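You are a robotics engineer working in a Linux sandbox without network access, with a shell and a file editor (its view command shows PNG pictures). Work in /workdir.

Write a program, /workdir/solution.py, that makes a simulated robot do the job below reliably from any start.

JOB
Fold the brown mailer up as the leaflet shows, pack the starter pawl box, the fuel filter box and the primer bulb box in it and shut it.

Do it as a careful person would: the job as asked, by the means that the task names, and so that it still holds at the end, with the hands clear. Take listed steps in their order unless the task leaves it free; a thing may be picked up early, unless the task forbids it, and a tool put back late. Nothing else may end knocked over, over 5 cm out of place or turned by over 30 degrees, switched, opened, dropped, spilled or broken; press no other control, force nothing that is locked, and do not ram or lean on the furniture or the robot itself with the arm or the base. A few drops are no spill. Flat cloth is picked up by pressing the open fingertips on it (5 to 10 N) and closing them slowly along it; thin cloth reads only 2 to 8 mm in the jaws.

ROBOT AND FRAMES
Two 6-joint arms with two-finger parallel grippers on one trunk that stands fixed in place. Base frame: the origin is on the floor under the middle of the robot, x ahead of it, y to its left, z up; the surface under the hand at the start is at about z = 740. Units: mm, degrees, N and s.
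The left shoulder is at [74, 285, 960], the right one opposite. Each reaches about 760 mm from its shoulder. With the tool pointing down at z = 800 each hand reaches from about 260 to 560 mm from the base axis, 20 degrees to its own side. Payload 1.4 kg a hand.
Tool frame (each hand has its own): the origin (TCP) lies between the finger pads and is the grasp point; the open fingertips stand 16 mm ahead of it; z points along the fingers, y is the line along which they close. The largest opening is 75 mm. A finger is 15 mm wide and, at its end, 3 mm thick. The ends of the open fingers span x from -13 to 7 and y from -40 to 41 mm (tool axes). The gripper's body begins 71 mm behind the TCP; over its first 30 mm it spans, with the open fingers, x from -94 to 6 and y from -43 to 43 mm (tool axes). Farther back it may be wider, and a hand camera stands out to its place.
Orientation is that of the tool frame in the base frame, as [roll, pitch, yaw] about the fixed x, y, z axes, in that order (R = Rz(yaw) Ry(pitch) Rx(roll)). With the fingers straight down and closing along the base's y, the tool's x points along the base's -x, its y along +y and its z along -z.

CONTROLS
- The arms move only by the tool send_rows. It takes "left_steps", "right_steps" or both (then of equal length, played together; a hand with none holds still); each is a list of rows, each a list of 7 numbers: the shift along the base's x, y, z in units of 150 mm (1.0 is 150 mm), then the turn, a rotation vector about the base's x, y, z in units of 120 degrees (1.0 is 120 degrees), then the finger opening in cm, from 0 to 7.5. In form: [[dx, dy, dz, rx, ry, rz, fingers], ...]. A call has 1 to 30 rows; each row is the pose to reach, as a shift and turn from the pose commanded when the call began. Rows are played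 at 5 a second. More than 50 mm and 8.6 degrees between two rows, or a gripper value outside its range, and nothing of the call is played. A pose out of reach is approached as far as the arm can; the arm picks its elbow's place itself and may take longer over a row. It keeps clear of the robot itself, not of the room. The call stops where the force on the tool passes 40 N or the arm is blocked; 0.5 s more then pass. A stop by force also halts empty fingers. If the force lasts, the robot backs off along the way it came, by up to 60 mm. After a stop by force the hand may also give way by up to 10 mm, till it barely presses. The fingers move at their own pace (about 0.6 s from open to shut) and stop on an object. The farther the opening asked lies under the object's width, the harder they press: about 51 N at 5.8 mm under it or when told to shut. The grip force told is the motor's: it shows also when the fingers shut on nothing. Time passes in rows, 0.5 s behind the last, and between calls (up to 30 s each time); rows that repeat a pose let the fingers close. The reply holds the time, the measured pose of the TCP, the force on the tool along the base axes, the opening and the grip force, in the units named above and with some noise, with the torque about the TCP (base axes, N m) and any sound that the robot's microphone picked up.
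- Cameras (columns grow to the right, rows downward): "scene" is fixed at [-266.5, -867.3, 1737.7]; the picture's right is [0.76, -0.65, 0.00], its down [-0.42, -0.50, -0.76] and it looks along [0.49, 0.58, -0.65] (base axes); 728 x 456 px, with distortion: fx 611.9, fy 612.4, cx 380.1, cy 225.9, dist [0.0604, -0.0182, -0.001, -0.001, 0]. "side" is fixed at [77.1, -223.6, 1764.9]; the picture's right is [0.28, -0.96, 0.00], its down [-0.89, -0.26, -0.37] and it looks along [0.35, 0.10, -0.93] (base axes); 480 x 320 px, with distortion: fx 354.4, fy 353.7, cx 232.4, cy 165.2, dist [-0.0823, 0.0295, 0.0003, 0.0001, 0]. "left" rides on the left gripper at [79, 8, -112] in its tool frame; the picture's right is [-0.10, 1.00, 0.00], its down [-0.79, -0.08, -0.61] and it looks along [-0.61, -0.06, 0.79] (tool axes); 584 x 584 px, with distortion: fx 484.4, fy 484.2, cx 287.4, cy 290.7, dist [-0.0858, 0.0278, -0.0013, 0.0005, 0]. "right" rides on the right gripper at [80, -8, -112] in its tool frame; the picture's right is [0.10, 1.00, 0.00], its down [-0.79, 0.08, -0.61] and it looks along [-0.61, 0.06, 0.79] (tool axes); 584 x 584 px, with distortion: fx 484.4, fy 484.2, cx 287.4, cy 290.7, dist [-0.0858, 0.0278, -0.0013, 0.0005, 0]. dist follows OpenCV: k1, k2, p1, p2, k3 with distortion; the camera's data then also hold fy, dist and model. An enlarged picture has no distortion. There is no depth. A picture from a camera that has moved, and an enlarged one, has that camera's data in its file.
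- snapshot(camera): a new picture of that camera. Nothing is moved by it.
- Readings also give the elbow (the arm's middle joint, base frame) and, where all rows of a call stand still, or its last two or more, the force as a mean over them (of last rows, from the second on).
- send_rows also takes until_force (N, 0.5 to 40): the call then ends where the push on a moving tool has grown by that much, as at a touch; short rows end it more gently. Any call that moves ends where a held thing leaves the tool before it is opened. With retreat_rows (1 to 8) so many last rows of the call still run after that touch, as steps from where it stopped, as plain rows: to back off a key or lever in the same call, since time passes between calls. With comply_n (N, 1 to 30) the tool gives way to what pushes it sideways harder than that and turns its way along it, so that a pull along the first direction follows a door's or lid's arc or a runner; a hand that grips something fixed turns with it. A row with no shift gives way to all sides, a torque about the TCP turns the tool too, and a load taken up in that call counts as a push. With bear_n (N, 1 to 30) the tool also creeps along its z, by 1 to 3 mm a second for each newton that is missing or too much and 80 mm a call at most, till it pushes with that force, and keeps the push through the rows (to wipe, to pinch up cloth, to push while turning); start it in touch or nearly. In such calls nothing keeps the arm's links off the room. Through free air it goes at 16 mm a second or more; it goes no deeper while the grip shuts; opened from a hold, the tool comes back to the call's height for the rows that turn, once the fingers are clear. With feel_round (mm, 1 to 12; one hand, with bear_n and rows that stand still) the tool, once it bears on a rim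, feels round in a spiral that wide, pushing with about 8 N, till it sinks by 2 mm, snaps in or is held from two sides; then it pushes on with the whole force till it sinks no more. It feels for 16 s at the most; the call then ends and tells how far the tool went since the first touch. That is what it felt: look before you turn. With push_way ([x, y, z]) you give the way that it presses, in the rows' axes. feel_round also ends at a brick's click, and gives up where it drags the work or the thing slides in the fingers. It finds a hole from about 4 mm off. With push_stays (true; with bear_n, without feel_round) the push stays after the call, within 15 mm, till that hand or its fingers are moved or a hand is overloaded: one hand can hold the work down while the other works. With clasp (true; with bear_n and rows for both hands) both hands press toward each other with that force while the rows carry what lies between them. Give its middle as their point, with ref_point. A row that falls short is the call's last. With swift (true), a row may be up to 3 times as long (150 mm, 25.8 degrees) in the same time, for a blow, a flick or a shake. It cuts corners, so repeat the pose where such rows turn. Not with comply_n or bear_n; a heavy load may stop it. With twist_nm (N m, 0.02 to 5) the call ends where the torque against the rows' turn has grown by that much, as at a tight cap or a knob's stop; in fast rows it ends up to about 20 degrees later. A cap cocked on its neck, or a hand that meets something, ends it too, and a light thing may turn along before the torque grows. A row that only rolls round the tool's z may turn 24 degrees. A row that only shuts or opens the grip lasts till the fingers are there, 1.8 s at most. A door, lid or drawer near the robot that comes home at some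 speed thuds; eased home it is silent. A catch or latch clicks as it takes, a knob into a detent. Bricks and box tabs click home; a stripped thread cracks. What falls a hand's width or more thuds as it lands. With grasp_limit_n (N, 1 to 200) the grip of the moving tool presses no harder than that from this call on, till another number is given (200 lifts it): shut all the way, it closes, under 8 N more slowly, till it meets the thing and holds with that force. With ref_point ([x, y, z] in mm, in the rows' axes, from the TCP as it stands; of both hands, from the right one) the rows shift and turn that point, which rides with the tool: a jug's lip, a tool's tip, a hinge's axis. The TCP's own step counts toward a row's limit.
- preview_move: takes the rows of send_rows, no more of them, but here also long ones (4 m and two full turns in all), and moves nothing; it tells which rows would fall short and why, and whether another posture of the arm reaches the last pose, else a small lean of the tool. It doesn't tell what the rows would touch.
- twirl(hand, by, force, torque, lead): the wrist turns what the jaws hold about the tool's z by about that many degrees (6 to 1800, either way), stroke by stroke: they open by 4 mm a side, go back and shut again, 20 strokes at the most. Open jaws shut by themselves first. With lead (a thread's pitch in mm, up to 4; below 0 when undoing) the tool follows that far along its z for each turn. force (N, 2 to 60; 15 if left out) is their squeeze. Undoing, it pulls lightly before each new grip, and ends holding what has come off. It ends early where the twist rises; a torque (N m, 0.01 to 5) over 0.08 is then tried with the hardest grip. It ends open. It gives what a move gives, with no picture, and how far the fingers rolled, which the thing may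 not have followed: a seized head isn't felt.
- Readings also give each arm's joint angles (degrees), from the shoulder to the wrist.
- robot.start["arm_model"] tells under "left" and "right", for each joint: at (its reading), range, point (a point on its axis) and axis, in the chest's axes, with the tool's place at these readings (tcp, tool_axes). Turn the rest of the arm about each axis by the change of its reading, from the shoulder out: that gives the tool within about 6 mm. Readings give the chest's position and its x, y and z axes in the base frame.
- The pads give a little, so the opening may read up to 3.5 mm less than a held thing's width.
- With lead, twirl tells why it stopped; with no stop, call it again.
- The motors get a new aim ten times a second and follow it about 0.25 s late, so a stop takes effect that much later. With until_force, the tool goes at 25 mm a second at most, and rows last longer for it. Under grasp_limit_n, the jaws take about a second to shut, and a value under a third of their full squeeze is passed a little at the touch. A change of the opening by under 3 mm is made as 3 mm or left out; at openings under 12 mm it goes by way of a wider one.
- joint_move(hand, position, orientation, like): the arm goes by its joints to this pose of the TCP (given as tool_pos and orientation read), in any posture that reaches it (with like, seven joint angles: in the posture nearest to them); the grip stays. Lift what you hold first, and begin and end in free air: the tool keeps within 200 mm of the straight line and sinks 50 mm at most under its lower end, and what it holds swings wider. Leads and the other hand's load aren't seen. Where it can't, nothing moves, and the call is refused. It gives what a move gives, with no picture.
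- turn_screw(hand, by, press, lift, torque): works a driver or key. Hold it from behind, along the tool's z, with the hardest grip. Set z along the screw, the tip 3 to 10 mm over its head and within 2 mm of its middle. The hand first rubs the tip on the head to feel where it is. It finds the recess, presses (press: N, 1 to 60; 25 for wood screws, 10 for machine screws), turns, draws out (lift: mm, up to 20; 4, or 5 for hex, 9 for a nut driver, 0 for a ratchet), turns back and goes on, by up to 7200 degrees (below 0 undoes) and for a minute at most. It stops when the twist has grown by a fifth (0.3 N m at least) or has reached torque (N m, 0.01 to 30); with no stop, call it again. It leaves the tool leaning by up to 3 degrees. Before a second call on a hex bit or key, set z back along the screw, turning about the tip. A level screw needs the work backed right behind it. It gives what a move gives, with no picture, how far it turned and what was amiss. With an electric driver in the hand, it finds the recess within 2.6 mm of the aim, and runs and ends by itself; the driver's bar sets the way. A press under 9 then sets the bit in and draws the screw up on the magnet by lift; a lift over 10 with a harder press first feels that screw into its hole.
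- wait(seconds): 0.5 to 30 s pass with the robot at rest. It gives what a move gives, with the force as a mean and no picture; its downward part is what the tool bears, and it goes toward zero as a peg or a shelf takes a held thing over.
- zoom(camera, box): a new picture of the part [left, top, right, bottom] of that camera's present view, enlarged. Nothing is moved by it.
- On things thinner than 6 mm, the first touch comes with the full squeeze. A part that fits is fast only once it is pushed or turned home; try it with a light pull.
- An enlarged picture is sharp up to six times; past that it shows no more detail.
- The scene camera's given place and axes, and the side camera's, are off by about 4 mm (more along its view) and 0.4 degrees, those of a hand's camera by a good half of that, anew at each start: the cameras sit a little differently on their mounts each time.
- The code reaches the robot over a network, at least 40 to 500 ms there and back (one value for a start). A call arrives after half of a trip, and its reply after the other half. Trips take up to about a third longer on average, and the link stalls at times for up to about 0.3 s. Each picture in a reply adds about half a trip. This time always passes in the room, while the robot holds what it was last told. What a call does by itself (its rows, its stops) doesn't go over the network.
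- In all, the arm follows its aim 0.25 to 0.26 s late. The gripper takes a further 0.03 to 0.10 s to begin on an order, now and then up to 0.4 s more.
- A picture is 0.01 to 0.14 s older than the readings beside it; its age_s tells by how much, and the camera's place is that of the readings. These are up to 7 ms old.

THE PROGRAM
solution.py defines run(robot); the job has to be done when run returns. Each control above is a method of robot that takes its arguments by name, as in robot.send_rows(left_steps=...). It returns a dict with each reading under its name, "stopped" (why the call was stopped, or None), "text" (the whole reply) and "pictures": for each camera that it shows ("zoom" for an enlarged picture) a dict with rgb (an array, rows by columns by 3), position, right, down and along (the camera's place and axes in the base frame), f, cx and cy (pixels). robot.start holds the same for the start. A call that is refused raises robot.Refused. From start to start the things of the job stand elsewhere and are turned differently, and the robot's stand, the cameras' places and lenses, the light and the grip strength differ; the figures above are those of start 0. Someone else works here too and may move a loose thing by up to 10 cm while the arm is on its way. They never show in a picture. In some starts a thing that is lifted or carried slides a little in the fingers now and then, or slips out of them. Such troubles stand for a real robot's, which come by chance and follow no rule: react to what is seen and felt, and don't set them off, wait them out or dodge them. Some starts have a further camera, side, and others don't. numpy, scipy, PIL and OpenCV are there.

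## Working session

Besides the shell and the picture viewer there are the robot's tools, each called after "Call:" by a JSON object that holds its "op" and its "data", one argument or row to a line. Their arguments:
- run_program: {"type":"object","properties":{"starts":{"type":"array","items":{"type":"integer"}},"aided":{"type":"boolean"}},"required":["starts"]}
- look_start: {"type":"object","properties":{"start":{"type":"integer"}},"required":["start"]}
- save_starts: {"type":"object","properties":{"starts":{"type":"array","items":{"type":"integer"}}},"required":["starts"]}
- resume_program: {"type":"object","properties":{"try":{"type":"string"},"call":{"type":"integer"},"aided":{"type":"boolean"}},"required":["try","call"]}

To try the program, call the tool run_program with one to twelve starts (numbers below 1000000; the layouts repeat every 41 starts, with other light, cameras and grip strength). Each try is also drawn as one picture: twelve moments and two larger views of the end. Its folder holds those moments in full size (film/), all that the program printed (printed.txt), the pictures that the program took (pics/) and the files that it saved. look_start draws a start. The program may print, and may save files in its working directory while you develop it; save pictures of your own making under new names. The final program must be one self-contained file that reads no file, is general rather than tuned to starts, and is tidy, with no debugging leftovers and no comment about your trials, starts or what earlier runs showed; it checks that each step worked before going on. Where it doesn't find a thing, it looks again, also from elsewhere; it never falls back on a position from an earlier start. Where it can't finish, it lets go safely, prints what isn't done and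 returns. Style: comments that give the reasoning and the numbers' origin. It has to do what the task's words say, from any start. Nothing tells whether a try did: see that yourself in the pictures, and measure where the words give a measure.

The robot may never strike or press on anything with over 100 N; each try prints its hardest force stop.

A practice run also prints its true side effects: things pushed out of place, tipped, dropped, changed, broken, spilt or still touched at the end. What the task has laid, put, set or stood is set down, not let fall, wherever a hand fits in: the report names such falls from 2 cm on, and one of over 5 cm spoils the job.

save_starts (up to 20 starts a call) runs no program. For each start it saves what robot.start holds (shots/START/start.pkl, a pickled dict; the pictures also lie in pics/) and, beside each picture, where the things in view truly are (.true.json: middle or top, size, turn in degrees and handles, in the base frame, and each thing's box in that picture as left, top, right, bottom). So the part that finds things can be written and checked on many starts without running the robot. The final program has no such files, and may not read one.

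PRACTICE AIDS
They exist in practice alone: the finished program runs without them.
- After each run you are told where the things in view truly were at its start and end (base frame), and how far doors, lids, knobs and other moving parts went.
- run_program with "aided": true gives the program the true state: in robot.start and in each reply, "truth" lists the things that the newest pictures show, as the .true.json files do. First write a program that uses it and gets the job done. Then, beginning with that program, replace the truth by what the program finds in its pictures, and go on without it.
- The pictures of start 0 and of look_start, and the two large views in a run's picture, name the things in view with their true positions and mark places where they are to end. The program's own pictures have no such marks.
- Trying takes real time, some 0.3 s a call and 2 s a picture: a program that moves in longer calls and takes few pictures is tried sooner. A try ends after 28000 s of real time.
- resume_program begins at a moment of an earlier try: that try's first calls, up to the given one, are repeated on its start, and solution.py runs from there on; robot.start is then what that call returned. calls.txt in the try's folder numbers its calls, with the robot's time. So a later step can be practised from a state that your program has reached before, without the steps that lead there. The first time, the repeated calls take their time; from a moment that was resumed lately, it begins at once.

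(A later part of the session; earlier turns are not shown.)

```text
truly, at the end (base frame, mm): brown mailer middle [378.0, -1.0, 741.0], turned -90.0 degrees; starter pawl box middle [385.0, 59.0, 754.0], turned -1.0 degrees; fuel filter box middle [387.0, 11.0, 755.0], turned -180.0 degrees; primer bulb box middle [384.0, -52.0, 753.0], turned 0.0 degrees; brown mailer right wall top middle [378.0, -96.0, 804.0], turned to 93.5 degrees (shut 90.0, open 0.0); brown mailer left wall top middle [377.0, 94.0, 805.0], turned to 89.8 degrees (shut 90.0, open 0.0); brown mailer right lid wing middle [379.0, -88.0, 779.0], turned to 89.0 degrees (shut 90.0, open 0.0); brown mailer right outer wall middle [378.0, -99.0, 773.0], turned to 89.6 degrees (shut 90.0, open 0.0); brown mailer left lid wing middle [379.0, 87.0, 779.0], turned to 89.0 degrees (shut 90.0, open 0.0); brown mailer left outer wall middle [377.0, 98.0, 773.0], turned to 89.6 degrees (shut 90.0, open 0.0); brown mailer right front ear middle [346.0, -96.0, 772.0], turned to 89.5 degrees (shut 90.0, open 0.0); brown mailer right inner wall middle [378.0, -92.0, 773.0], turned to 85.8 degrees (shut 90.0, open 0.0); brown mailer left front ear middle [346.0, 94.0, 772.0], turned to 89.5 degrees (shut 90.0, open 0.0); brown mailer left inner wall middle [377.0, 91.0, 774.0], turned to 89.6 degrees (shut 90.0, open 0.0); brown mailer right back ear middle [409.0, -96.0, 771.0], turned to 89.5 degrees (shut 90.0, open 0.0); brown mailer left back ear middle [408.0, 94.0, 771.0], turned to 89.5 degrees (shut 90.0, open 0.0)
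truly, parts that move: brown mailer right lid wing turns from 90 (shut) to 0 (open) degrees: 0 at the start, 0 to 167.7 on the way, 89 at the end; brown mailer right back ear turns from 90 (shut) to 0 (open) degrees: 0 at the start, -26.3 to 152.2 on the way, 89.5 at the end; brown mailer lid turns from 90 (shut) to 0 (open) degrees: -0 at the start, -15.7 to 91.5 on the way, 91.5 at the end; brown mailer back wall turns from 90 (shut) to 0 (open) degrees: -0 at the start, -0 to 147.2 on the way, 90.9 at the end; brown mailer right outer wall turns from 90 (shut) to 0 (open) degrees: -0 at the start, -0 to 90.4 on the way, 89.6 at the end; brown mailer right wall top turns from 90 (shut) to 0 (open) degrees: -0 at the start, -0 to 97.9 on the way, 93.5 at the end; brown mailer right front ear turns from 90 (shut) to 0 (open) degrees: -0 at the start, -29.3 to 169.7 on the way, 89.5 at the end; brown mailer tuck flap turns from 90 (shut) to 0 (open) degrees: -0 at the start, -1.4 to 127.1 on the way, 88.1 at the end
The mailer is folded, packed and shut.

start 161: the program ran to its end; ended at 932 s after 536 calls; force stops 0; side effects: none; picture: runs/119_start161/film.png
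truly, at the start (base frame, mm): brown mailer middle [481.0, -24.0, 741.0], turned -34.0 degrees; starter pawl box middle [279.0, 226.0, 751.0], turned 58.0 degrees; brown mailer inside top [484.0, -21.0, 743.0], turned -34.0 degrees; fuel filter box middle [426.0, 301.0, 752.0], turned 15.0 degrees; primer bulb box middle [459.0, -461.0, 750.0], turned -35.0 degrees; brown mailer left inner wall middle [317.0, 89.0, 741.0], turned to 0.0 degrees (shut 90.0, open 0.0); brown mailer left back ear middle [431.0, 115.0, 741.0], turned to 0.0 degrees (shut 90.0, open 0.0); brown mailer left wall top middle [345.0, 69.0, 741.0], turned to 0.0 degrees (shut 90.0, open 0.0); brown mailer front wall middle [432.0, -96.0, 741.0], turned to 0.0 degrees (shut 90.0, open 0.0); brown mailer left outer wall middle [374.0, 49.0, 741.0], turned to -0.0 degrees (shut 90.0, open 0.0); brown mailer left lid wing middle [489.0, 182.0, 741.0], turned to 0.0 degrees (shut 90.0, open 0.0); brown mailer left front ear middle [333.0, -28.0, 741.0], turned to -0.0 degrees (shut 90.0, open 0.0); brown mailer right front ear middle [531.0, -163.0, 741.0], turned to -0.0 degrees (shut 90.0, open 0.0); brown mailer back wall middle [531.0, 49.0, 741.0], turned to -0.0 degrees (shut 90.0, open 0.0); brown mailer lid middle [580.0, 120.0, 741.0], turned to -0.0 degrees (shut 90.0, open 0.0); brown mailer right outer wall middle [588.0, -98.0, 741.0], turned to -0.0 degrees (shut 90.0, open 0.0)
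truly, at the end (base frame, mm): brown mailer middle [386.0, 4.0, 741.0], turned -88.0 degrees; starter pawl box middle [391.0, 62.0, 754.0], turned -178.0 degrees; brown mailer inside top [390.0, 4.0, 743.0], turned -88.0 degrees; fuel filter box middle [394.0, 16.0, 755.0], turned 2.0 degrees; primer bulb box middle [394.0, -49.0, 753.0], turned 2.0 degrees; brown mailer left wall top middle [382.0, 99.0, 805.0], turned to 87.6 degrees (shut 90.0, open 0.0); brown mailer right wall top middle [389.0, -92.0, 804.0], turned to 91.7 degrees (shut 90.0, open 0.0); brown mailer left lid wing middle [383.0, 91.0, 779.0], turned to 89.1 degrees (shut 90.0, open 0.0); brown mailer left outer wall middle [382.0, 102.0, 773.0], turned to 89.6 degrees (shut 90.0, open 0.0); brown mailer left inner wall middle [382.0, 95.0, 774.0], turned to 91.8 degrees (shut 90.0, open 0.0); brown mailer right lid wing middle [390.0, -84.0, 779.0], turned to 89.0 degrees (shut 90.0, open 0.0); brown mailer left front ear middle [350.0, 97.0, 772.0], turned to 89.5 degrees (shut 90.0, open 0.0); brown mailer right outer wall middle [390.0, -95.0, 773.0], turned to 89.6 degrees (shut 90.0, open 0.0); brown mailer right inner wall middle [389.0, -88.0, 773.0], turned to 87.7 degrees (shut 90.0, open 0.0); brown mailer left back ear middle [413.0, 100.0, 771.0], turned to 89.5 degrees (shut 90.0, open 0.0); brown mailer right back ear middle [420.0, -90.0, 771.0], turned to 89.5 degrees (shut 90.0, open 0.0)
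truly, parts that move: brown mailer left inner wall turns from 90 (shut) to 0 (open) degrees: 0 at the start, 0 to 108 on the way, 91.8 at the end; brown mailer left back ear turns from 90 (shut) to 0 (open) degrees: 0 at the start, -27.8 to 149.4 on the way, 89.5 at the end; brown mailer left wall top turns from 90 (shut) to 0 (open) degrees: 0 at the start, 0 to 99.2 on the way, 87.6 at the end; brown mailer front wall turns from 90 (shut) to 0 (open) degrees: 0 at the start, -0.1 to 145.4 on the way, 89.4 at the end; brown mailer left outer wall turns from 90 (shut) to 0 (open) degrees: -0 at the start, -0 to 90.4 on the way, 89.6 at the end; brown mailer left lid wing turns from 90 (shut) to 0 (open) degrees: 0 at the start, 0 to 166.9 on the way, 89.1 at the end; brown mailer left front ear turns from 90 (shut) to 0 (open) degrees: -0 at the start, -20.4 to 170.6 on the way, 89.5 at the end; brown mailer right front ear turns from 90 (shut) to 0 (open) degrees: -0 at the start, -20.4 to 165.1 on the way, 89.5 at the end
The mailer is folded, packed and shut.
```

```bash
cd /workdir; ls; ls runs | tail -20; wc -l src/*; cat src/h_lid.py
```

```text
__pycache__
bak
dev
pics
runs
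shots
solution.py
src
start0
111_start146
112_start146
113_start146
114_start146
115_start150
116_start150
117_start150
118_start150
119_start105
119_start109
119_start110
119_start154
119_start155
119_start156
119_start157
119_start158
119_start159
119_start160
119_start161
119_start99
   220 src/a_geo.py
   265 src/b_rig.py
   101 src/c_card.py
   258 src/d_cam.py
   218 src/e_box.py
   272 src/f_job.py
   102 src/fa_plan.py
   361 src/g_fold.py
   136 src/h_lid.py
   266 src/i_pack.py
   157 src/k_run.py
  2356 total

    # ------------------------------------------------------------ the lid

    def crimp(self, name, crease, R, path, gap):
        """Lead a flap round with one fingertip while the other finger stays behind the lid, then squeeze to `gap`.

        `path` lists the flap's angle and the force it takes there.
        """
        rig, radius = self.rig, 44
        for angle, force in path:
            rig.move(**{name: Step(crease.polar(radius, angle, 3), R, radius * sind(max(angle, 90)) + 11, crease.turned(0, -force, angle),
                                   np.sign(R[:, 1] @ crease.up))}, speed=14)
            self.note(f'push {angle}', name)
        rig.move(**{name: Step(crease.at(-radius, gap / 2), opening=gap)}, grasp_limit_n=45, pause=4)
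        self.note(f'crimped', name)

    def fold_wing(self, name):
        """Pushed from behind, the lid would give way before the wing; so the first bend is made by turning a pinch."""
        rig, m, s = self.rig, self.mailer, -self.rig.arms[name].side
        wing = "wing" + TAGS[name]
        crease, R = Crease(m, wing, 178), leaning(m.way(s, 0), 68, m.way(s, 0))

        def pinched(angle, radius=16, **options):
            return Step(crease.polar(radius, angle), turn(cross(crease.out, crease.up), angle) @ R, **options)

        self.travel(name, pinched(0, 70, opening=50))
        rig.move(**{name: pinched(0)})
        rig.move(**{name: Step(opening=0)}, grasp_limit_n=30, pause=3)
        self.note('pinched', name)
        for angle in (35, 70, 100, 75, 50):
            rig.move(**{name: pinched(angle)}, speed=20)
            self.note(f'turn {angle}', name)
        rig.move(**{name: [Step(opening=30), Step(), pinched(50, 72)]})
        self.note('released', name)
        crease = Crease(m, wing, 174)
        rig.move(**{name: Step(crease.at(72, 22), R, 55, finger=np.sign(R[:, 1] @ crease.up))})
        self.crimp(name, crease, R, ((30, 0), (55, 1), (80, 2), (105, 2), (125, 2), (142, 1.5)), 14)
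        rig.move(**{name: Step(crease.at(-44, 33), opening=OPEN)}, pause=1)
        self.note('opened', name)
        rig.move(**{name: Step(crease.at(-44, 33) - 100 * R[:, 2])})
        m.angles[wing] = 90

    def tuck_crease(self, lid, aside=0.0):
        return Crease(self.mailer.bent(lid=lid, back=90), "tuck", aside)

    def lid_axes(self, name, angle, lean=28):
        """Tool axes with the jaws along v, turned by `angle` from upright as the lid turns, and leaning a little aside."""
        m, s = self.mailer, -self.rig.arms[name].side
        return turn(m.way(1, 0), angle) @ leaning(m.way(s, 0), lean, m.way(s, 0))

    def fold_tuck(self, name):
        """Break the tuck's crease by turning a pinch on it, while drawing the lid back so that the lid's own crease is spared.

        Each step lists the hand's turn, the lid's angle, and the newtons on the 110 mm lid that balance the bend and draw it back.
        """
        rig, m = self.rig, self.mailer

        def crease(lid):
            return self.tuck_crease(lid, -30 * rig.arms[name].side)

        R, other = self.lid_axes(name, 0, 42), partner(name)
        held = rig.arms[other].pose()[0]
        self.travel(name, Step(crease(-2).polar(30, 0) - 55 * R[:, 2], R, 50))
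        rig.move(**{name: Step(crease(-2).polar(30, 0))})
        rig.settle(name)
        rig.move(**{name: Step(opening=0)}, grasp_limit_n=50, pause=3)
        self.note('pinched', name)
        for angle, lid, bend, back in ((15, 0, 2, 0), (30, 0, 2.5, 0), (50, -3, 2, .7), (70, -11, 1.8, 2), (83, -24, 1.7, 3),
                                       (65, -10, .3, 0), (53, -3, 0, 0)):
            pull = crease(lid).way(0, -bend - back)
            rig.move(**{name: Step(crease(lid).polar(30, angle - lid), self.lid_axes(name, angle, 42),
                                   push=pull, moment=m.way(bend * 110, 0)),
                        other: Step(push=-(9 + back) * UP - pull)}, speed=18)
            self.note(f'turn {angle}', name, other)
        m.x, m.y = m.at(0, (rig.arms[other].pose()[0] - held) @ m.way(0, 1))[:2]
        rig.move(**{name: [Step(opening=30), Step(), Step(crease(-3).polar(80, 56))]})
        m.angles["tuck"] = 55
        self.note('released', name)

    def hook(self, name, lid, tuck, radius, hand, bend, shut):
        """The step that has one fingertip on the tuck and the other on the lid. `bend` and `shut` are the creases' moments."""
        crease, R = self.tuck_crease(lid), self.lid_axes(name, hand)
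        front = np.sign(R[:, 1] @ crease.up)
        across, tip = front * R[:, 1], crease.polar(radius, tuck, MID)
        gap = (tip - crease.at(0, 0)) @ crease.up / (across @ crease.up)
        lever = 110 + (tip - gap * across - crease.origin) @ crease.out
        on_tuck = crease.turned(0, -bend / radius, tuck)
        on_lid = max(0, shut - bend * (1 + 110 * cosd(tuck) / radius)) / lever * crease.up if shut else np.zeros(3)
        moment = cross(gap / 2 * across, on_tuck - on_lid)
        return Step(tip - 6 * R[:, 0], R, min(OPEN, gap) if shut else OPEN, on_tuck + on_lid, front, moment)

    def catch_tuck(self, name):
        """Push the tuck past a right angle with one finger, and hold it there with the other finger behind the lid."""
        rig, crease, R = self.rig, self.tuck_crease(0), self.lid_axes(name, 0)
        self.travel(name, Step(crease.at(48, 28), R, OPEN, finger=np.sign(R[:, 1] @ crease.up)))
        for lid, tuck, bend in ((-3.5, 54, 10), (1, 68, 70), (4, 82, 125), (4, 96, 170), (1, 110, 195)):
            rig.move(**{name: self.hook(name, lid, tuck, 43, 0, bend, 0)}, speed=14)
            self.note(f'push {tuck}', name)
        rig.move(**{name: self.hook(name, 5, 116, 44, 0, 195, 110)}, speed=14, grasp_limit_n=200, pause=1)
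        self.note('hooked', name)

    def close_lid(self, name):
        """Swing the lid down with the tuck held at 114 degrees, which takes its edge inside the front wall.

        At 76 degrees the wall keeps the tuck in, so the lower finger slips out while the upper one stays on the lid.
        """
        rig, m = self.rig, self.mailer
        steps = [self.hook(name, lid, tuck, radius, hand, 170, shut) for lid, tuck, radius, hand, shut in (
            (14, 114, 43, 0, 280), (24, 114, 42, 0, 370), (34, 114, 41, 0, 380), (45, 114, 39, 4, 360),
            (56, 114, 38, 14, 330), (67, 114, 35, 23, 300), (76, 112, 32, 28, 280))]
        crease = Crease(m, "lid")
        upper = -np.sign(self.lid_axes(name, 0)[:, 1] @ crease.up)
        for lid, hand, gap in ((78, 14, 54), (80, 0, 62), (82, -8, 75)):
            R = self.lid_axes(name, hand)
            steps.append(Step(crease.polar(66, lid, MID) - 6 * R[:, 0], R, gap, crease.turned(0, -4, lid), upper))
        rig.lead(name, steps, speed=14)
        self.press_lid(name)

    def lid_pressing(self, name, lid, force=0.0):
        """The step that has one finger of the open hand on the lid's middle."""
        crease, R = Crease(self.mailer, "lid"), self.lid_axes(name, -8)
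        return Step(crease.polar(66, lid, MID) - 6 * R[:, 0], R, OPEN, -force * UP, -np.sign(self.lid_axes(name, 0)[:, 1] @ crease.up))

    def press_lid(self, name):
        """Press the lid home. The hand's height tells whether it is: 73 mm then, and 1 more a degree.

        Only the flaps' friction keeps the lid down, so it is held there till its crease has eased.
        """
        for force in (6, 14):
            self.rig.move(**{name: self.lid_pressing(name, 90, force)}, speed=12)
            self.note(f'press {force}', name)
        self.rig.wait(25)
        height = self.rig.arms[name].pose()[0][2] - BENCH
        self.lift_off(name)
        if height > 78:
            raise Trouble("the lid does not go right down")
```

```bash
cd /workdir; cat src/k_run.py
```

```text
    # ------------------------------------------------------------ the leaflet's steps, each begun from what is seen

    def expect(self, flap, least, most=180):
        if not least <= self.mailer.angles[flap] <= most:
            raise Trouble(f"the {flap} flap stands at {self.mailer.angles[flap]:.0f} degrees")

    def look(self):
        self.park(*HANDS)
        return self.observe(*self.flaps)

    def prepare(self):
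        self.take_stock()
        self.plan()

    def stand_walls(self):
        self.flaps = "front", "back", "lid"
        if self.mailer.angles["front"] < 20:
            self.lay_across()
        elif self.wall_ease(self.mailer) < 4:
            self.carry(self.route(self.mailer, self.stage)[0])
            self.look()
        for wall, action, wanted in (("front", self.raise_front, 61), ("back", self.raise_back, 50)):
            for _ in range(2):  # a wall that leans out farther would ride up the finger that squeezes it
                if self.mailer.angles[wall] < wanted:
                    action()
                    self.look()
            self.expect(wall, 50)
        self.squeeze_walls()
        self.look()
        self.expect("front", 68)
        self.expect("back", 68)

    def bring_round(self):
        for _ in range(5):
            off = self.station.place() - self.mailer.place()
            if abs(off[0]) < 13 and abs(off[1]) < 18 and abs(wrap(off[2])) < 4:
                return
            self.carry(self.route(self.mailer, self.station)[0])
            self.look()
        raise Trouble("the mailer could not be turned to the robot")

    def fold_ears(self, name):
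        ears = {wall: wall + "ear" + TAGS[name] for wall in ("back", "front")}
        self.flaps = "front", "back", "lid", *ears.values()
        self.bring_round()
        self.hold_wall(partner(name))
        for wall, ear in ears.items():
            if self.mailer.angles[ear] < 60:
                self.fold_ear(name, wall)
        self.park(name)
        self.let_go(partner(name), 40)
        self.look()
        for ear in ears.values():
            self.expect(ear, 50)

    def fold_side(self, name):
        other, (outer, top, inner) = partner(name), (part + TAGS[name] for part in ("outer", "top", "inner"))
        self.flaps = "front", "back", "lid", outer, top, inner
        self.bring_round()
        self.hold_wall(other)
        if self.mailer.angles[outer] < 80:
            self.rig.heard.clear()
        self.stand_back(name)
        self.roll_side(name)
        self.lock_side(name)
        self.park(name)
        self.let_go(other, 40)
        self.look()
        self.expect(outer, 80)
        if not self.clicked():
            raise Trouble("the tabs have not clicked")
        self.mailer.angles.update({outer: 90, top: 90, inner: 90})

    def fill(self, key):
        self.flaps = "back", "lid"
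        self.pack(key)

    def bend_wing(self, name):
        wing = "wing" + TAGS[name]
        self.flaps = "lid", wing
        self.bring_round()
        self.hold_wall(partner(name))
        self.fold_wing(name)
        self.park(name)
        self.let_go(partner(name), 40)
        self.look()
        self.expect(wing, 75)

    def shut(self):
        self.flaps = "back", "lid", "tuck"
        if self.mailer.angles["lid"] > 70:
            self.travel("left", self.lid_pressing("left", 55))
            self.press_lid("left")
        else:
            self.bring_round()
            self.hold_wall("right", True)
            if self.mailer.angles["tuck"] < 35:
                self.fold_tuck("left")
            self.catch_tuck("left")
            self.let_go("right", 30)
            self.park("right")
            self.close_lid("left")
        self.look()
        self.expect("lid", 85)

    def withdraw(self, name):
        """Let go of the card and draw the hand back along its fingers, or upward where it cannot go that way."""
        arm = self.rig.arms[name]
        P, R = arm.pose()
        ways = [P - far * R[:, 2] + rise * UP for rise in (0, 40) for far in (70, 40)] + [P + 50 * UP]
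        out = max(ways, key=lambda way: min(self.ease(name, [(way, R)]), 3))
        self.rig.move(**{name: [Step(P, R), Step(opening=min(OPEN, arm.gap + 22 * (arm.gap > .8))), Step(), Step(), Step(out)]})

    def recover(self):
        """After a mishap: put a held box back, get both hands clear, the higher one first, and see how things stand."""
        if self.bench is None:
            return
        for name, arm in sorted(self.rig.arms.items(), key=lambda item: -item[1].pose()[0][2]):
            if arm.holding and self.still_holds(name):
                self.rig.move(**{name: Step(arm.step.P * [1, 1, 0] + (BENCH + 115) * UP)})
                self.set_down(name, *arm.holding[1:])
            elif np.linalg.norm(arm.step.P - self.rest(name).P) > 30:
                self.withdraw(name)
        self.look()

    def stages(self):
        return [("finding the mailer and the boxes", self.prepare),
                ("raising the front and back walls", self.stand_walls),
                *((f"folding in the {name} ears", partial(self.fold_ears, name)) for name in HANDS),
                *((f"folding the {name} side wall", partial(self.fold_side, name)) for name in HANDS[::-1]),
                *((f"packing the {key}", partial(self.fill, key)) for key in PARTS),
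                *((f"bending the lid's {name} wing", partial(self.bend_wing, name)) for name in HANDS[::-1]),
                ("shutting the lid", self.shut)]

    def attempt(self, what, stage, tries=5):
        """Do a stage; after a mishap, get clear and begin it again. A refused call or a failed fit is a mishap like any other."""
        for k in range(tries):
            try:
                if k:
                    self.recover()
                stage()
                return True
            except Exception as trouble:
                print(f"While {what}: {trouble}.")
        return False


def run(robot):
    job = Job(robot)
    stages = job.stages()
    for k, (what, stage) in enumerate(stages):
        if not job.attempt(what, stage):
            job.attempt("letting go", job.recover, 2)
            print("Not done:", "; ".join(what for what, _ in stages[k:]))
            return
    print("The mailer is folded, packed and shut.")
```

```bash
cd /workdir; cat src/f_job.py; ls runs/119_start109 runs/119_start109/pics | head -100; cat runs/119_start109/printed.txt
```

```text
# ---------------------------------------------------------------- the job

POKE = 4.0  # the opening for pushing: nearly shut, but with no squeeze that could nip the card
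TOUCH = 5.0  # from the middle of the fingertips to the middle plane of a panel that they push


def leaning(way, degrees, camera):
    """Tool axes for a hand that leans from its fingertips toward `way`, with its camera on the side `camera`."""
    return tool_axes(-cosd(degrees) * UP - sind(degrees) * unit(way), x=camera)


class Crease:
    """A panel's crease. Places are given by how far out from it they are and how far above the parent's outer face."""

    def __init__(self, mailer, panel, aside=0.0):
        parent, point, outward, _ = PANELS[panel]
        R, shift = mailer.frames()[parent]
        self.out, self.up, self.along = R @ [*outward, 0], R[:, 2], R @ [abs(outward[1]), abs(outward[0]), 0]
        self.origin = shift + R @ [*point, 0] + aside * self.along

    def leaning(self, degrees):
        """Tool axes for a hand that leans outward, square to the crease, with its camera toward the robot."""
        return leaning(self.out, degrees, self.along * np.sign(self.along @ BACKWARD))

    def at(self, out, up):
        return self.origin + self.way(out, up)

    def way(self, out, up):
        return out * self.out + up * self.up

    def polar(self, radius, angle, behind=0.0):
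        """A point on the panel when bent by `angle`, or `behind` its middle plane on the outer side."""
        return self.at(0, MID) + self.turned(radius, behind, angle)

    def turned(self, radial, behind, angle):
        return self.way(radial * cosd(angle) + behind * sind(angle), radial * sind(angle) - behind * cosd(angle))

    def angle_at(self, P, behind=0.0):
        """How far the panel is bent when it touches P."""
        d = P - self.at(0, MID)
        out, up = d @ self.out, d @ self.up
        return wrap(np.degrees(np.arctan2(up, out) + np.arcsin(behind / max(np.hypot(out, up), 10))) - 90) + 90


def sighting(side, camera, target, over=28, way=None):
    """The step that puts a hand's camera at one point and has it see another, `over` degrees off the fingers' line.

    The fingertips show at 32 degrees, so less than that is seen whole. The camera stands on the side `way` of the hand.
    """
    sight = unit(np.subtract(target, camera))
    R = tool_axes(sight, x=-UP if way is None else way) @ turn([0, 1, 0], over)
    return Step(camera - R @ [80, 8 * side, -128], R, OPEN)


class Job:
    def __init__(self, robot):
        self.rig = Rig(robot)
        self.mailer = self.bench = None
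        self.samples, self.views, self.boxes, self.flaps = [], [], {}, ()
        self.station = self.stage = Mailer(398, 0, -90)
        self.random = np.random.default_rng(0)

    def rest(self, name):
        """Where a hand waits: high on its own side, its camera on the place where the mailer is finished."""
        side = self.rig.arms[name].side
        return sighting(side, self.station.at(-330 * side, -50, 370), self.station.at(0, 15, 45), 25)

    def park(self, *names):
        for name in names:
            arm, rest = self.rig.arms[name], self.rest(name)
            if np.linalg.norm(arm.step.P - rest.P) > 8:
                self.travel(name, rest, pause=1)
            if arm.adrift:
                self.rig.jump(name, rest.P + 5 * UP, rest.R)

    def off_things(self, points):
        """Distance from the things on the bench that are not part of the job. The tallest, the leaflet, leans away."""
        return Chart.read(self.bench.free, points) + .25 * (points[:, 2] - BENCH)

    def room(self, name, opening):
        """A function that tells how much room (mm) the arm has at given joint angles."""
        arm, other = self.rig.arms[name], self.rig.arms[partner(name)]
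        things = cKDTree(np.vstack([self.mailer.points()] + [box.points() for box in self.boxes.values()]))
        others, sizes = map(np.concatenate, zip(*(arm_balls(other.side, q, other.gap) for q in (other.q, other.aim))))

        def room(q):
            centres, radii = arm.balls(q, opening)
            if arm.holding:
                centres, radii = np.vstack([centres, arm.model.pose(q)[0] + 22 * UP]), np.r_[radii, 45]
            apart = np.linalg.norm(centres[:, None] - others, axis=2) - sizes - 15
            free = np.min([things.query(centres)[0], centres[:, 2] - BENCH, apart.min(1), self.off_things(centres)], 0)
            return min((free - radii).min(), arm.clearance(q) + 5)
        return room

    def travel(self, name, step, pause=0):
        """Go through free air to `step`, by the shortest of a few routes that keeps clear of everything known."""
        arm = self.rig.arms[name]
        ends = arm.step, step.after(arm.step)
        room = self.room(name, max(end.opening for end in ends))
        first, last = (self.rig.solve(name, end.P, end.R) for end in ends)

        def detours(end):
            steps = [Step(end.P + shift, end.R, end.opening) for up in (0, 45, 100, 170)
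                     for shift in ([0, 0, up], [-60, 0, up], [0, 90 * arm.side, up], [-90, 120 * arm.side, up])]
            return [(s, q) for s in steps for q in [arm.model.joints(s.P, s.R)] if margin(q) > 0]

        def least(a, b, enough=20.0):
            """The least room on a leg; near the route's ends no more is asked than they have themselves."""
            count = int(np.degrees(abs(b - a).max()) / 4) + 2
            return min(min(room(q), enough) - min(enough, *(r + 1.5 * np.degrees(abs(q - end).max()) for r, end in tight))
                       for q in np.linspace(a, b, count))

        tight = [(room(q), q) for q in (first, last)]
        starts, goals = ([(s, q, least(q, end)) for s, q in detours(e)] for e, end in zip(ends, (first, last)))
        routes = sorted(((a, b) for a in starts for b in goals),
                        key=lambda r: np.abs(np.diff([first, r[0][1], r[1][1], last], axis=0)).max(1).sum()
                        + 1e-4 * np.linalg.norm([r[0][0].P - ends[0].P, r[1][0].P - ends[1].P]))
        best = -np.inf, [ends[1]]
        for a, b in routes:
            score = min(a[2], b[2])
            if score > best[0]:
                score = min(score, least(a[1], b[1]))
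                best = max(best, (score, [s for s, end in zip((a[0], b[0]), ends) if any(s.P != end.P)] + [ends[1]]), key=lambda r: r[0])
            if best[0] > -2:
                break
        self.log('travel', name, best[0], len(best[1]), [r for r, q in tight])
        return self.rig.move(**{name: best[1]}, by_joints=True, speed=40, pause=pause)

    def hand_view(self, name):
        arm, other = self.rig.arms[name], self.rig.arms[partner(name)]
        view = View(self.rig.robot.snapshot(camera=name)["pictures"][name])
        view.hide_own_fingers(*arm.read_pose, arm.gap)
        view.stance = Stance(arm, view)
        self.place_camera(view)
        view.hide_balls(*arm_balls(other.side, other.q, other.gap))
        return view

    def place_camera(self, view):
        view.C, view.R = view.stance.camera(self.rig.arms[view.stance.name].model)

    def overview(self, rings):
        """Pictures of the bench from high above, each arm swinging round its shoulder."""
        views = []
        for outward, radius, height, pitch in rings:
            steps = {}
            for name, arm in self.rig.arms.items():
                out = heading(outward * arm.side)
                P = mount_point(arm.side) * [1, 1, 0] + radius * out + (BENCH + height) * UP
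                steps[name] = Step(P, leaning(-out, pitch, -out), OPEN)
                if arm.step is None:
                    self.rig.jump(name, steps[name].P + 5 * UP, steps[name].R)
            self.rig.move(**steps, by_joints=True, speed=40, pause=2)
            views += [self.hand_view(name) for name in HANDS]
        return views

    def learn_from(self, views):
        """Keep those pictures of the flat blank whose outline fits, as samples for the calibration."""
        for view in views:
            fit = camera_over_blank(view, self.mailer)
            if fit is None and (view.kind == CARD).mean() > .04:
                place, _ = fit_shape([self.card_evidence(view)], lambda x: Mailer(*x), self.mailer.place(), [40, 40, 6], (32, 16, 8))
                fit = camera_over_blank(view, Mailer(*place))
            if fit is not None:
                self.samples.append(Sample(view, fit))

    def card_evidence(self, view):
        """Brown counts as card only in front of the bare bench: the wall and the leaflet's pictures are brown too."""
        card = view.kind == CARD
        if self.bench is not None:
            pixels = np.mgrid[4:card.shape[0]:8, 4:card.shape[1]:8][::-1].transpose(1, 2, 0)
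            behind = view.on_level(pixels.reshape(-1, 2), BENCH).reshape(*pixels.shape[:2], 3)
            bare = (Chart.read(self.bench.inland, behind) > 10) & (Chart.read(self.bench.free, behind) > 5)
            card &= cv2.resize(bare.astype(np.uint8), card.shape[::-1]) > 0
        return Evidence(view, card, view.kind == TEAL)

    def look_round(self):
        views = self.overview([(60, 220, 240, 0), (45, 290, 330, 22), (-12, 290, 330, 22), (10, 220, 240, 0), (-35, 220, 240, 0)])
        self.rig.move(**{name: self.rest(name) for name in HANDS}, by_joints=True, speed=40, pause=2)
        return views + [self.hand_view(name) for name in HANDS]

    def take_stock(self):
        """Find the blank, the boxes and the free bench, and calibrate the arms on the blank."""
        views = self.look_round()
        scene = View(self.rig.robot.snapshot(camera="scene")["pictures"]["scene"])
        blank = find_blank([scene]) or find_blank(views + [scene])
        if blank is None:
            raise Trouble("the flat mailer was not found")
        self.mailer, self.samples = blank, []
        self.learn_from(views)
        for last in (False, True):
            self.fit_arms(6 if last else 1)
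            for view in views:
                self.place_camera(view)
            self.boxes = {key: box for key in PARTS for box in [find_box(views, key)] if box}
            self.bench = Bench(views, [scene], [self.mailer, *self.boxes.values()])
            if not last:
                self.survey()
        for key in PARTS.keys() - self.boxes.keys():
            self.seek_box(key)

    def fit_arms(self, least):
        """Calibrate, leaving out pictures whose outline was matched falsely; true ones miss by 1 to 3 spreads."""
        for _ in range(3):
            if min(sum(s.stance.name == name for s in self.samples) for name in HANDS) < least:
                break
            self.mailer, misfit = calibrate(self.rig.arms, self.samples, self.mailer, (10, 10, 2))
            self.log('calibrated', self.mailer.place(), len(misfit), misfit.max())
            if misfit.max() < 6:
                return
            self.samples = [s for s, e in zip(self.samples, misfit) if e < max(6, misfit.max() / 5)]
        raise Trouble("the arms could not be calibrated on the blank")

    def survey_poses(self, name, count):
        """Hand poses that look at the flat blank and differ as much as can be in their joint angles."""
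        arm, m, room = self.rig.arms[name], self.mailer, self.room(name, OPEN)
        border = np.array([m.at(u, v) for u, v in BORDER[::20]])
        random, found = self.random, []
        for _ in range(4000):
            P = m.at(random.uniform(-200, 200), random.uniform(-150, 230), random.uniform(55, 150))
            facing = heading(random.uniform(-120, 120) - 30 * arm.side)
            R = tool_axes([random.uniform(-.2, 1), -arm.side * random.uniform(-.3, 1.3), -1], x=-facing)
            camera, sight = P + R @ [80, 0, -128], R @ [-.61, 0, .79]
            body = P + np.array([[-94, 43, -87], [-94, -43, -87], [105, 0, -128], [-44, 0, -200]]) @ R.T
            abroad = np.linalg.norm((body - m.at(0, 0))[:, :2], axis=1).max()
            if sight[2] > -.7 or body[:, 0].min() < 200 or body[:, 2].min() < BENCH + 80 or abroad > 300:
                continue
            seen = (border - camera) @ np.stack([R @ [-.79, 0, -.61], R[:, 1], sight], 1)
            seen = seen[:, :2] / seen[:, 2:]
            seen = seen[(seen[:, 0] > -.55) & (seen[:, 0] < -.08) & (abs(seen[:, 1]) < .55)]
            q = arm.model.joints(P, R)
            if len(seen) >= 22 and seen.std(0).min() > .09 and margin(q) > 5 and (P[1] - m.y) * arm.side > -80 and room(q) > 25:
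                found.append((q, Step(P, R, OPEN)))
            if len(found) == 80:
                break
        joints = np.array([q for q, _ in found]) / np.radians([20, 20, 25, 30, 25, 70])
        chosen = [int(np.linalg.norm(joints - joints.mean(0), axis=1).argmin())]
        while len(chosen) < min(count, len(found)):
            chosen.append(int(np.linalg.norm(joints[:, None] - joints[chosen], axis=2).min(1).argmax()))
        return [found[i][1] for i in sorted(chosen, key=lambda i: joints[i, 5])]

    def survey(self):
        """Look at the flat blank from many hand poses, to learn from it where the hands truly are."""
        for name in HANDS:
            for step in self.survey_poses(name, 7):
                self.travel(name, step, pause=1)
                self.learn_from([self.hand_view(name)])
            self.park(name)

    def ease(self, name, poses):
        """How easily an arm takes these poses: the least of its joints' margins (degrees) and of its room from the body (mm)."""
        arm, least = self.rig.arms[name], 90.0
        for P, R in poses:
            q = arm.model.joints(P, R)
            if margin(q) <= 0:
                return margin(q)
            least = min(least, margin(q), arm.clearance(q) - 5)
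        return least

    def observe(self, *flaps, hands=HANDS):
        """Look at the mailer with the parked hands, and fit its place and the angles of the named flaps."""
        self.views = [self.hand_view(name) for name in hands]
        self.mailer = fit_mailer([self.card_evidence(view) for view in self.views], self.mailer, flaps)
        return self.mailer.angles

    def confirm(self, name):
        """Before a hand touches the mailer, the parked one checks that nobody has moved it meanwhile. Gives what it saw."""
        seen = fit_mailer([self.card_evidence(self.hand_view(partner(name)))], self.mailer, ())
        if np.linalg.norm(seen.place() - self.mailer.place()) > 20:
            raise Trouble("the mailer has been moved")
        return seen
runs/119_start109:
calls.txt
film
film.png
pics
printed.txt
solution.py

runs/119_start109/pics:
000_left.json
000_left.png
000_right.json
000_right.png
000_scene.json
000_scene.png
000_side.json
000_side.png
004_left.json
004_left.png
005_right.json
005_right.png
008_left.json
008_left.png
009_right.json
009_right.png
011_left.json
011_left.png
012_right.json
012_right.png
015_left.json
015_left.png
016_right.json
016_right.png
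018_left.json
018_left.png
019_right.json
019_right.png
022_left.json
022_left.png
023_right.json
023_right.png
024_scene.json
024_scene.png
027_left.json
027_left.png
029_left.json
029_left.png
031_left.json
031_left.png
034_left.json
034_left.png
036_left.json
036_left.png
038_left.json
038_left.png
042_left.json
042_left.png
046_right.json
046_right.png
049_right.json
049_right.png
051_right.json
051_right.png
054_right.json
054_right.png
056_right.json
056_right.png
059_right.json
059_right.png
061_right.json
061_right.png
067_left.json
067_left.png
083_left.json
083_left.png
101_left.json
101_left.png
102_right.json
102_right.png
114_left.json
114_left.png
115_right.json
115_right.png
125_left.json
125_left.png
126_right.json
126_right.png
135_left.json
135_left.png
136_right.json
136_right.png
142_right.json
142_right.png
177_left.json
177_left.png
178_right.json
178_right.png
181_left.json
181_left.png
218_left.json
While shutting the lid: the lid does not go right down.
While shutting the lid: the lid flap stands at 53 degrees.
While shutting the lid: the lid flap stands at 54 degrees.
While shutting the lid: the lid does not go right down.
While shutting the lid: the mailer could not be turned to the robot.
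Not done: shutting the lid
```

View /workdir/runs/119_start109/film.png

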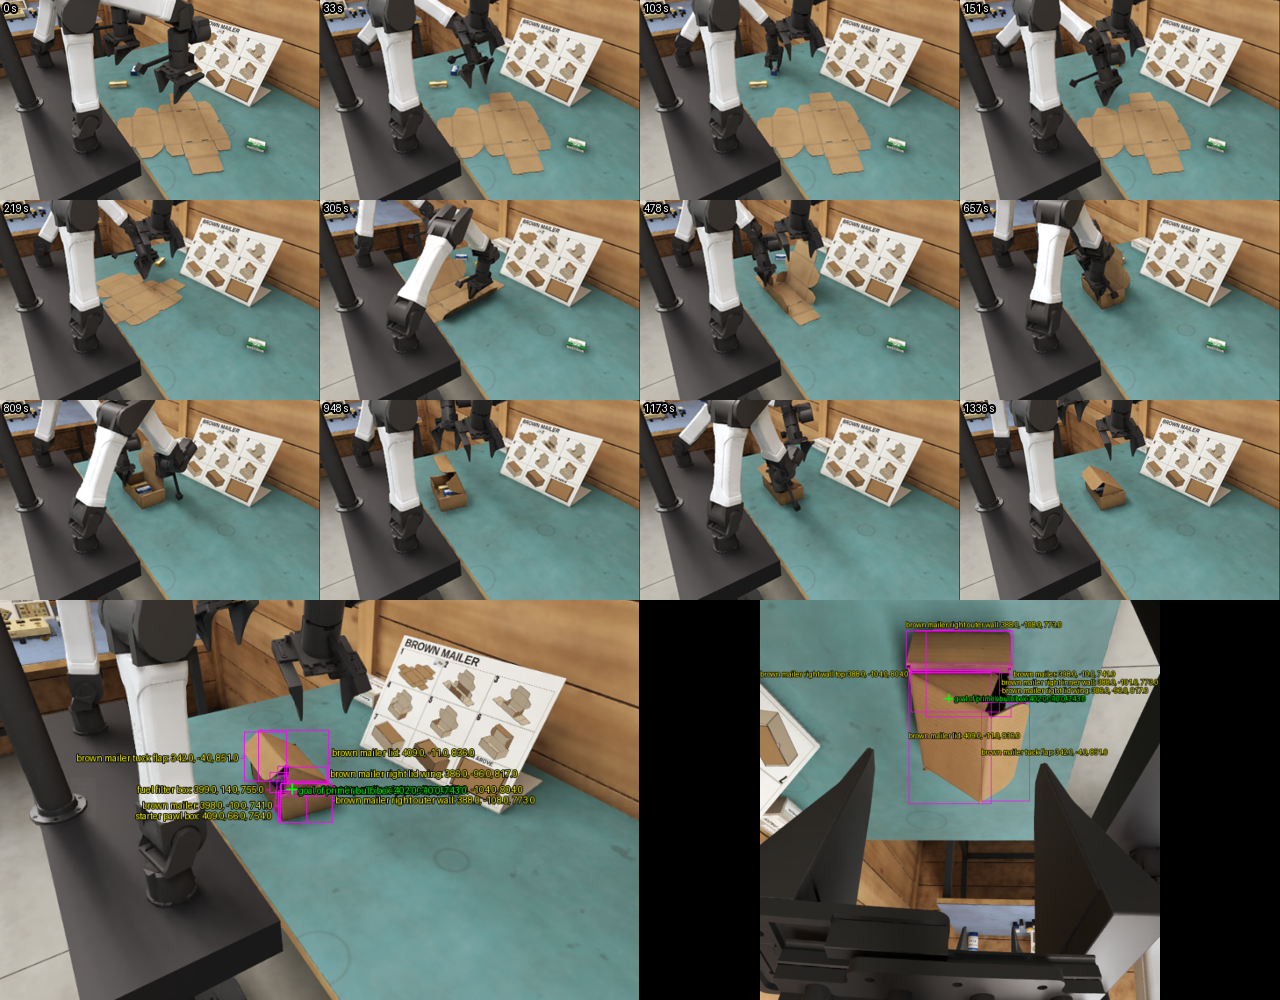

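```bash
cd /workdir; ls runs/119_start109/pics | grep png | tail -50 | tr '\n' ' '; echo; tail -130 runs/119_start109/calls.txt | cut -c1-130 | head -70
```

```text
526_left.png 527_right.png 529_left.png 556_left.png 557_right.png 559_left.png 607_left.png 608_right.png 610_right.png 625_left.png 626_right.png 628_left.png 657_left.png 658_right.png 659_left.png 660_right.png 662_right.png 678_left.png 679_right.png 681_left.png 710_left.png 711_right.png 712_left.png 713_right.png 715_right.png 730_left.png 731_right.png 733_right.png 748_left.png 749_right.png 751_left.png 781_left.png 782_right.png 784_right.png 800_left.png 801_right.png 803_right.png 818_left.png 819_right.png 821_right.png 836_left.png 837_right.png 839_right.png 855_left.png 856_right.png 858_right.png 873_left.png 874_right.png 875_left.png 876_right.png 
689 1154.1 s send_rows
690 1155.2 s send_rows
691 1156.4 s send_rows
692 1158.7 s send_rows
693 1158.7 s snapshot
694 1158.8 s snapshot
695 1161.9 s send_rows
696 1161.9 s snapshot
697 1163.6 s send_rows
698 1165.3 s send_rows
699 1166.3 s send_rows
700 1168.7 s send_rows
701 1169.6 s send_rows
702 1170.6 s send_rows
703 1171.5 s send_rows
704 1172.3 s send_rows
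705 1173.1 s send_rows
706 1174.3 s send_rows
707 1176.8 s send_rows
708 1179.7 s send_rows
709 1180.7 s send_rows
710 1181.4 s send_rows
711 1182.3 s send_rows
712 1183.3 s send_rows
713 1184.4 s send_rows
714 1185.4 s send_rows
715 1186.5 s send_rows
716 1187.9 s send_rows
717 1189.2 s send_rows
718 1190.2 s send_rows
719 1191.1 s send_rows
720 1192.1 s send_rows
721 1217.6 s wait
722 1219.6 s send_rows
723 1221.7 s send_rows
724 1223.5 s send_rows
725 1223.6 s snapshot
726 1223.7 s snapshot
727 1226.7 s send_rows
728 1226.7 s snapshot
729 1228.4 s send_rows
730 1229.1 s send_rows
731 1229.9 s send_rows
732 1230.6 s send_rows
733 1231.4 s send_rows
734 1237.7 s send_rows
735 1239.7 s send_rows
736 1240.4 s send_rows
737 1241.2 s send_rows
738 1241.9 s send_rows
739 1242.6 s send_rows
740 1243.8 s send_rows
741 1244.9 s send_rows
742 1247.2 s send_rows
743 1247.2 s snapshot
744 1247.3 s snapshot
745 1250.3 s send_rows
746 1250.4 s snapshot
747 1252.1 s send_rows
748 1252.8 s send_rows
749 1253.6 s send_rows
750 1254.3 s send_rows
751 1255.1 s send_rows
752 1258.0 s send_rows
753 1259.5 s send_rows
754 1260.3 s send_rows
755 1261.0 s send_rows
756 1261.8 s send_rows
757 1262.5 s send_rows
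758 1263.7 s send_rows
```

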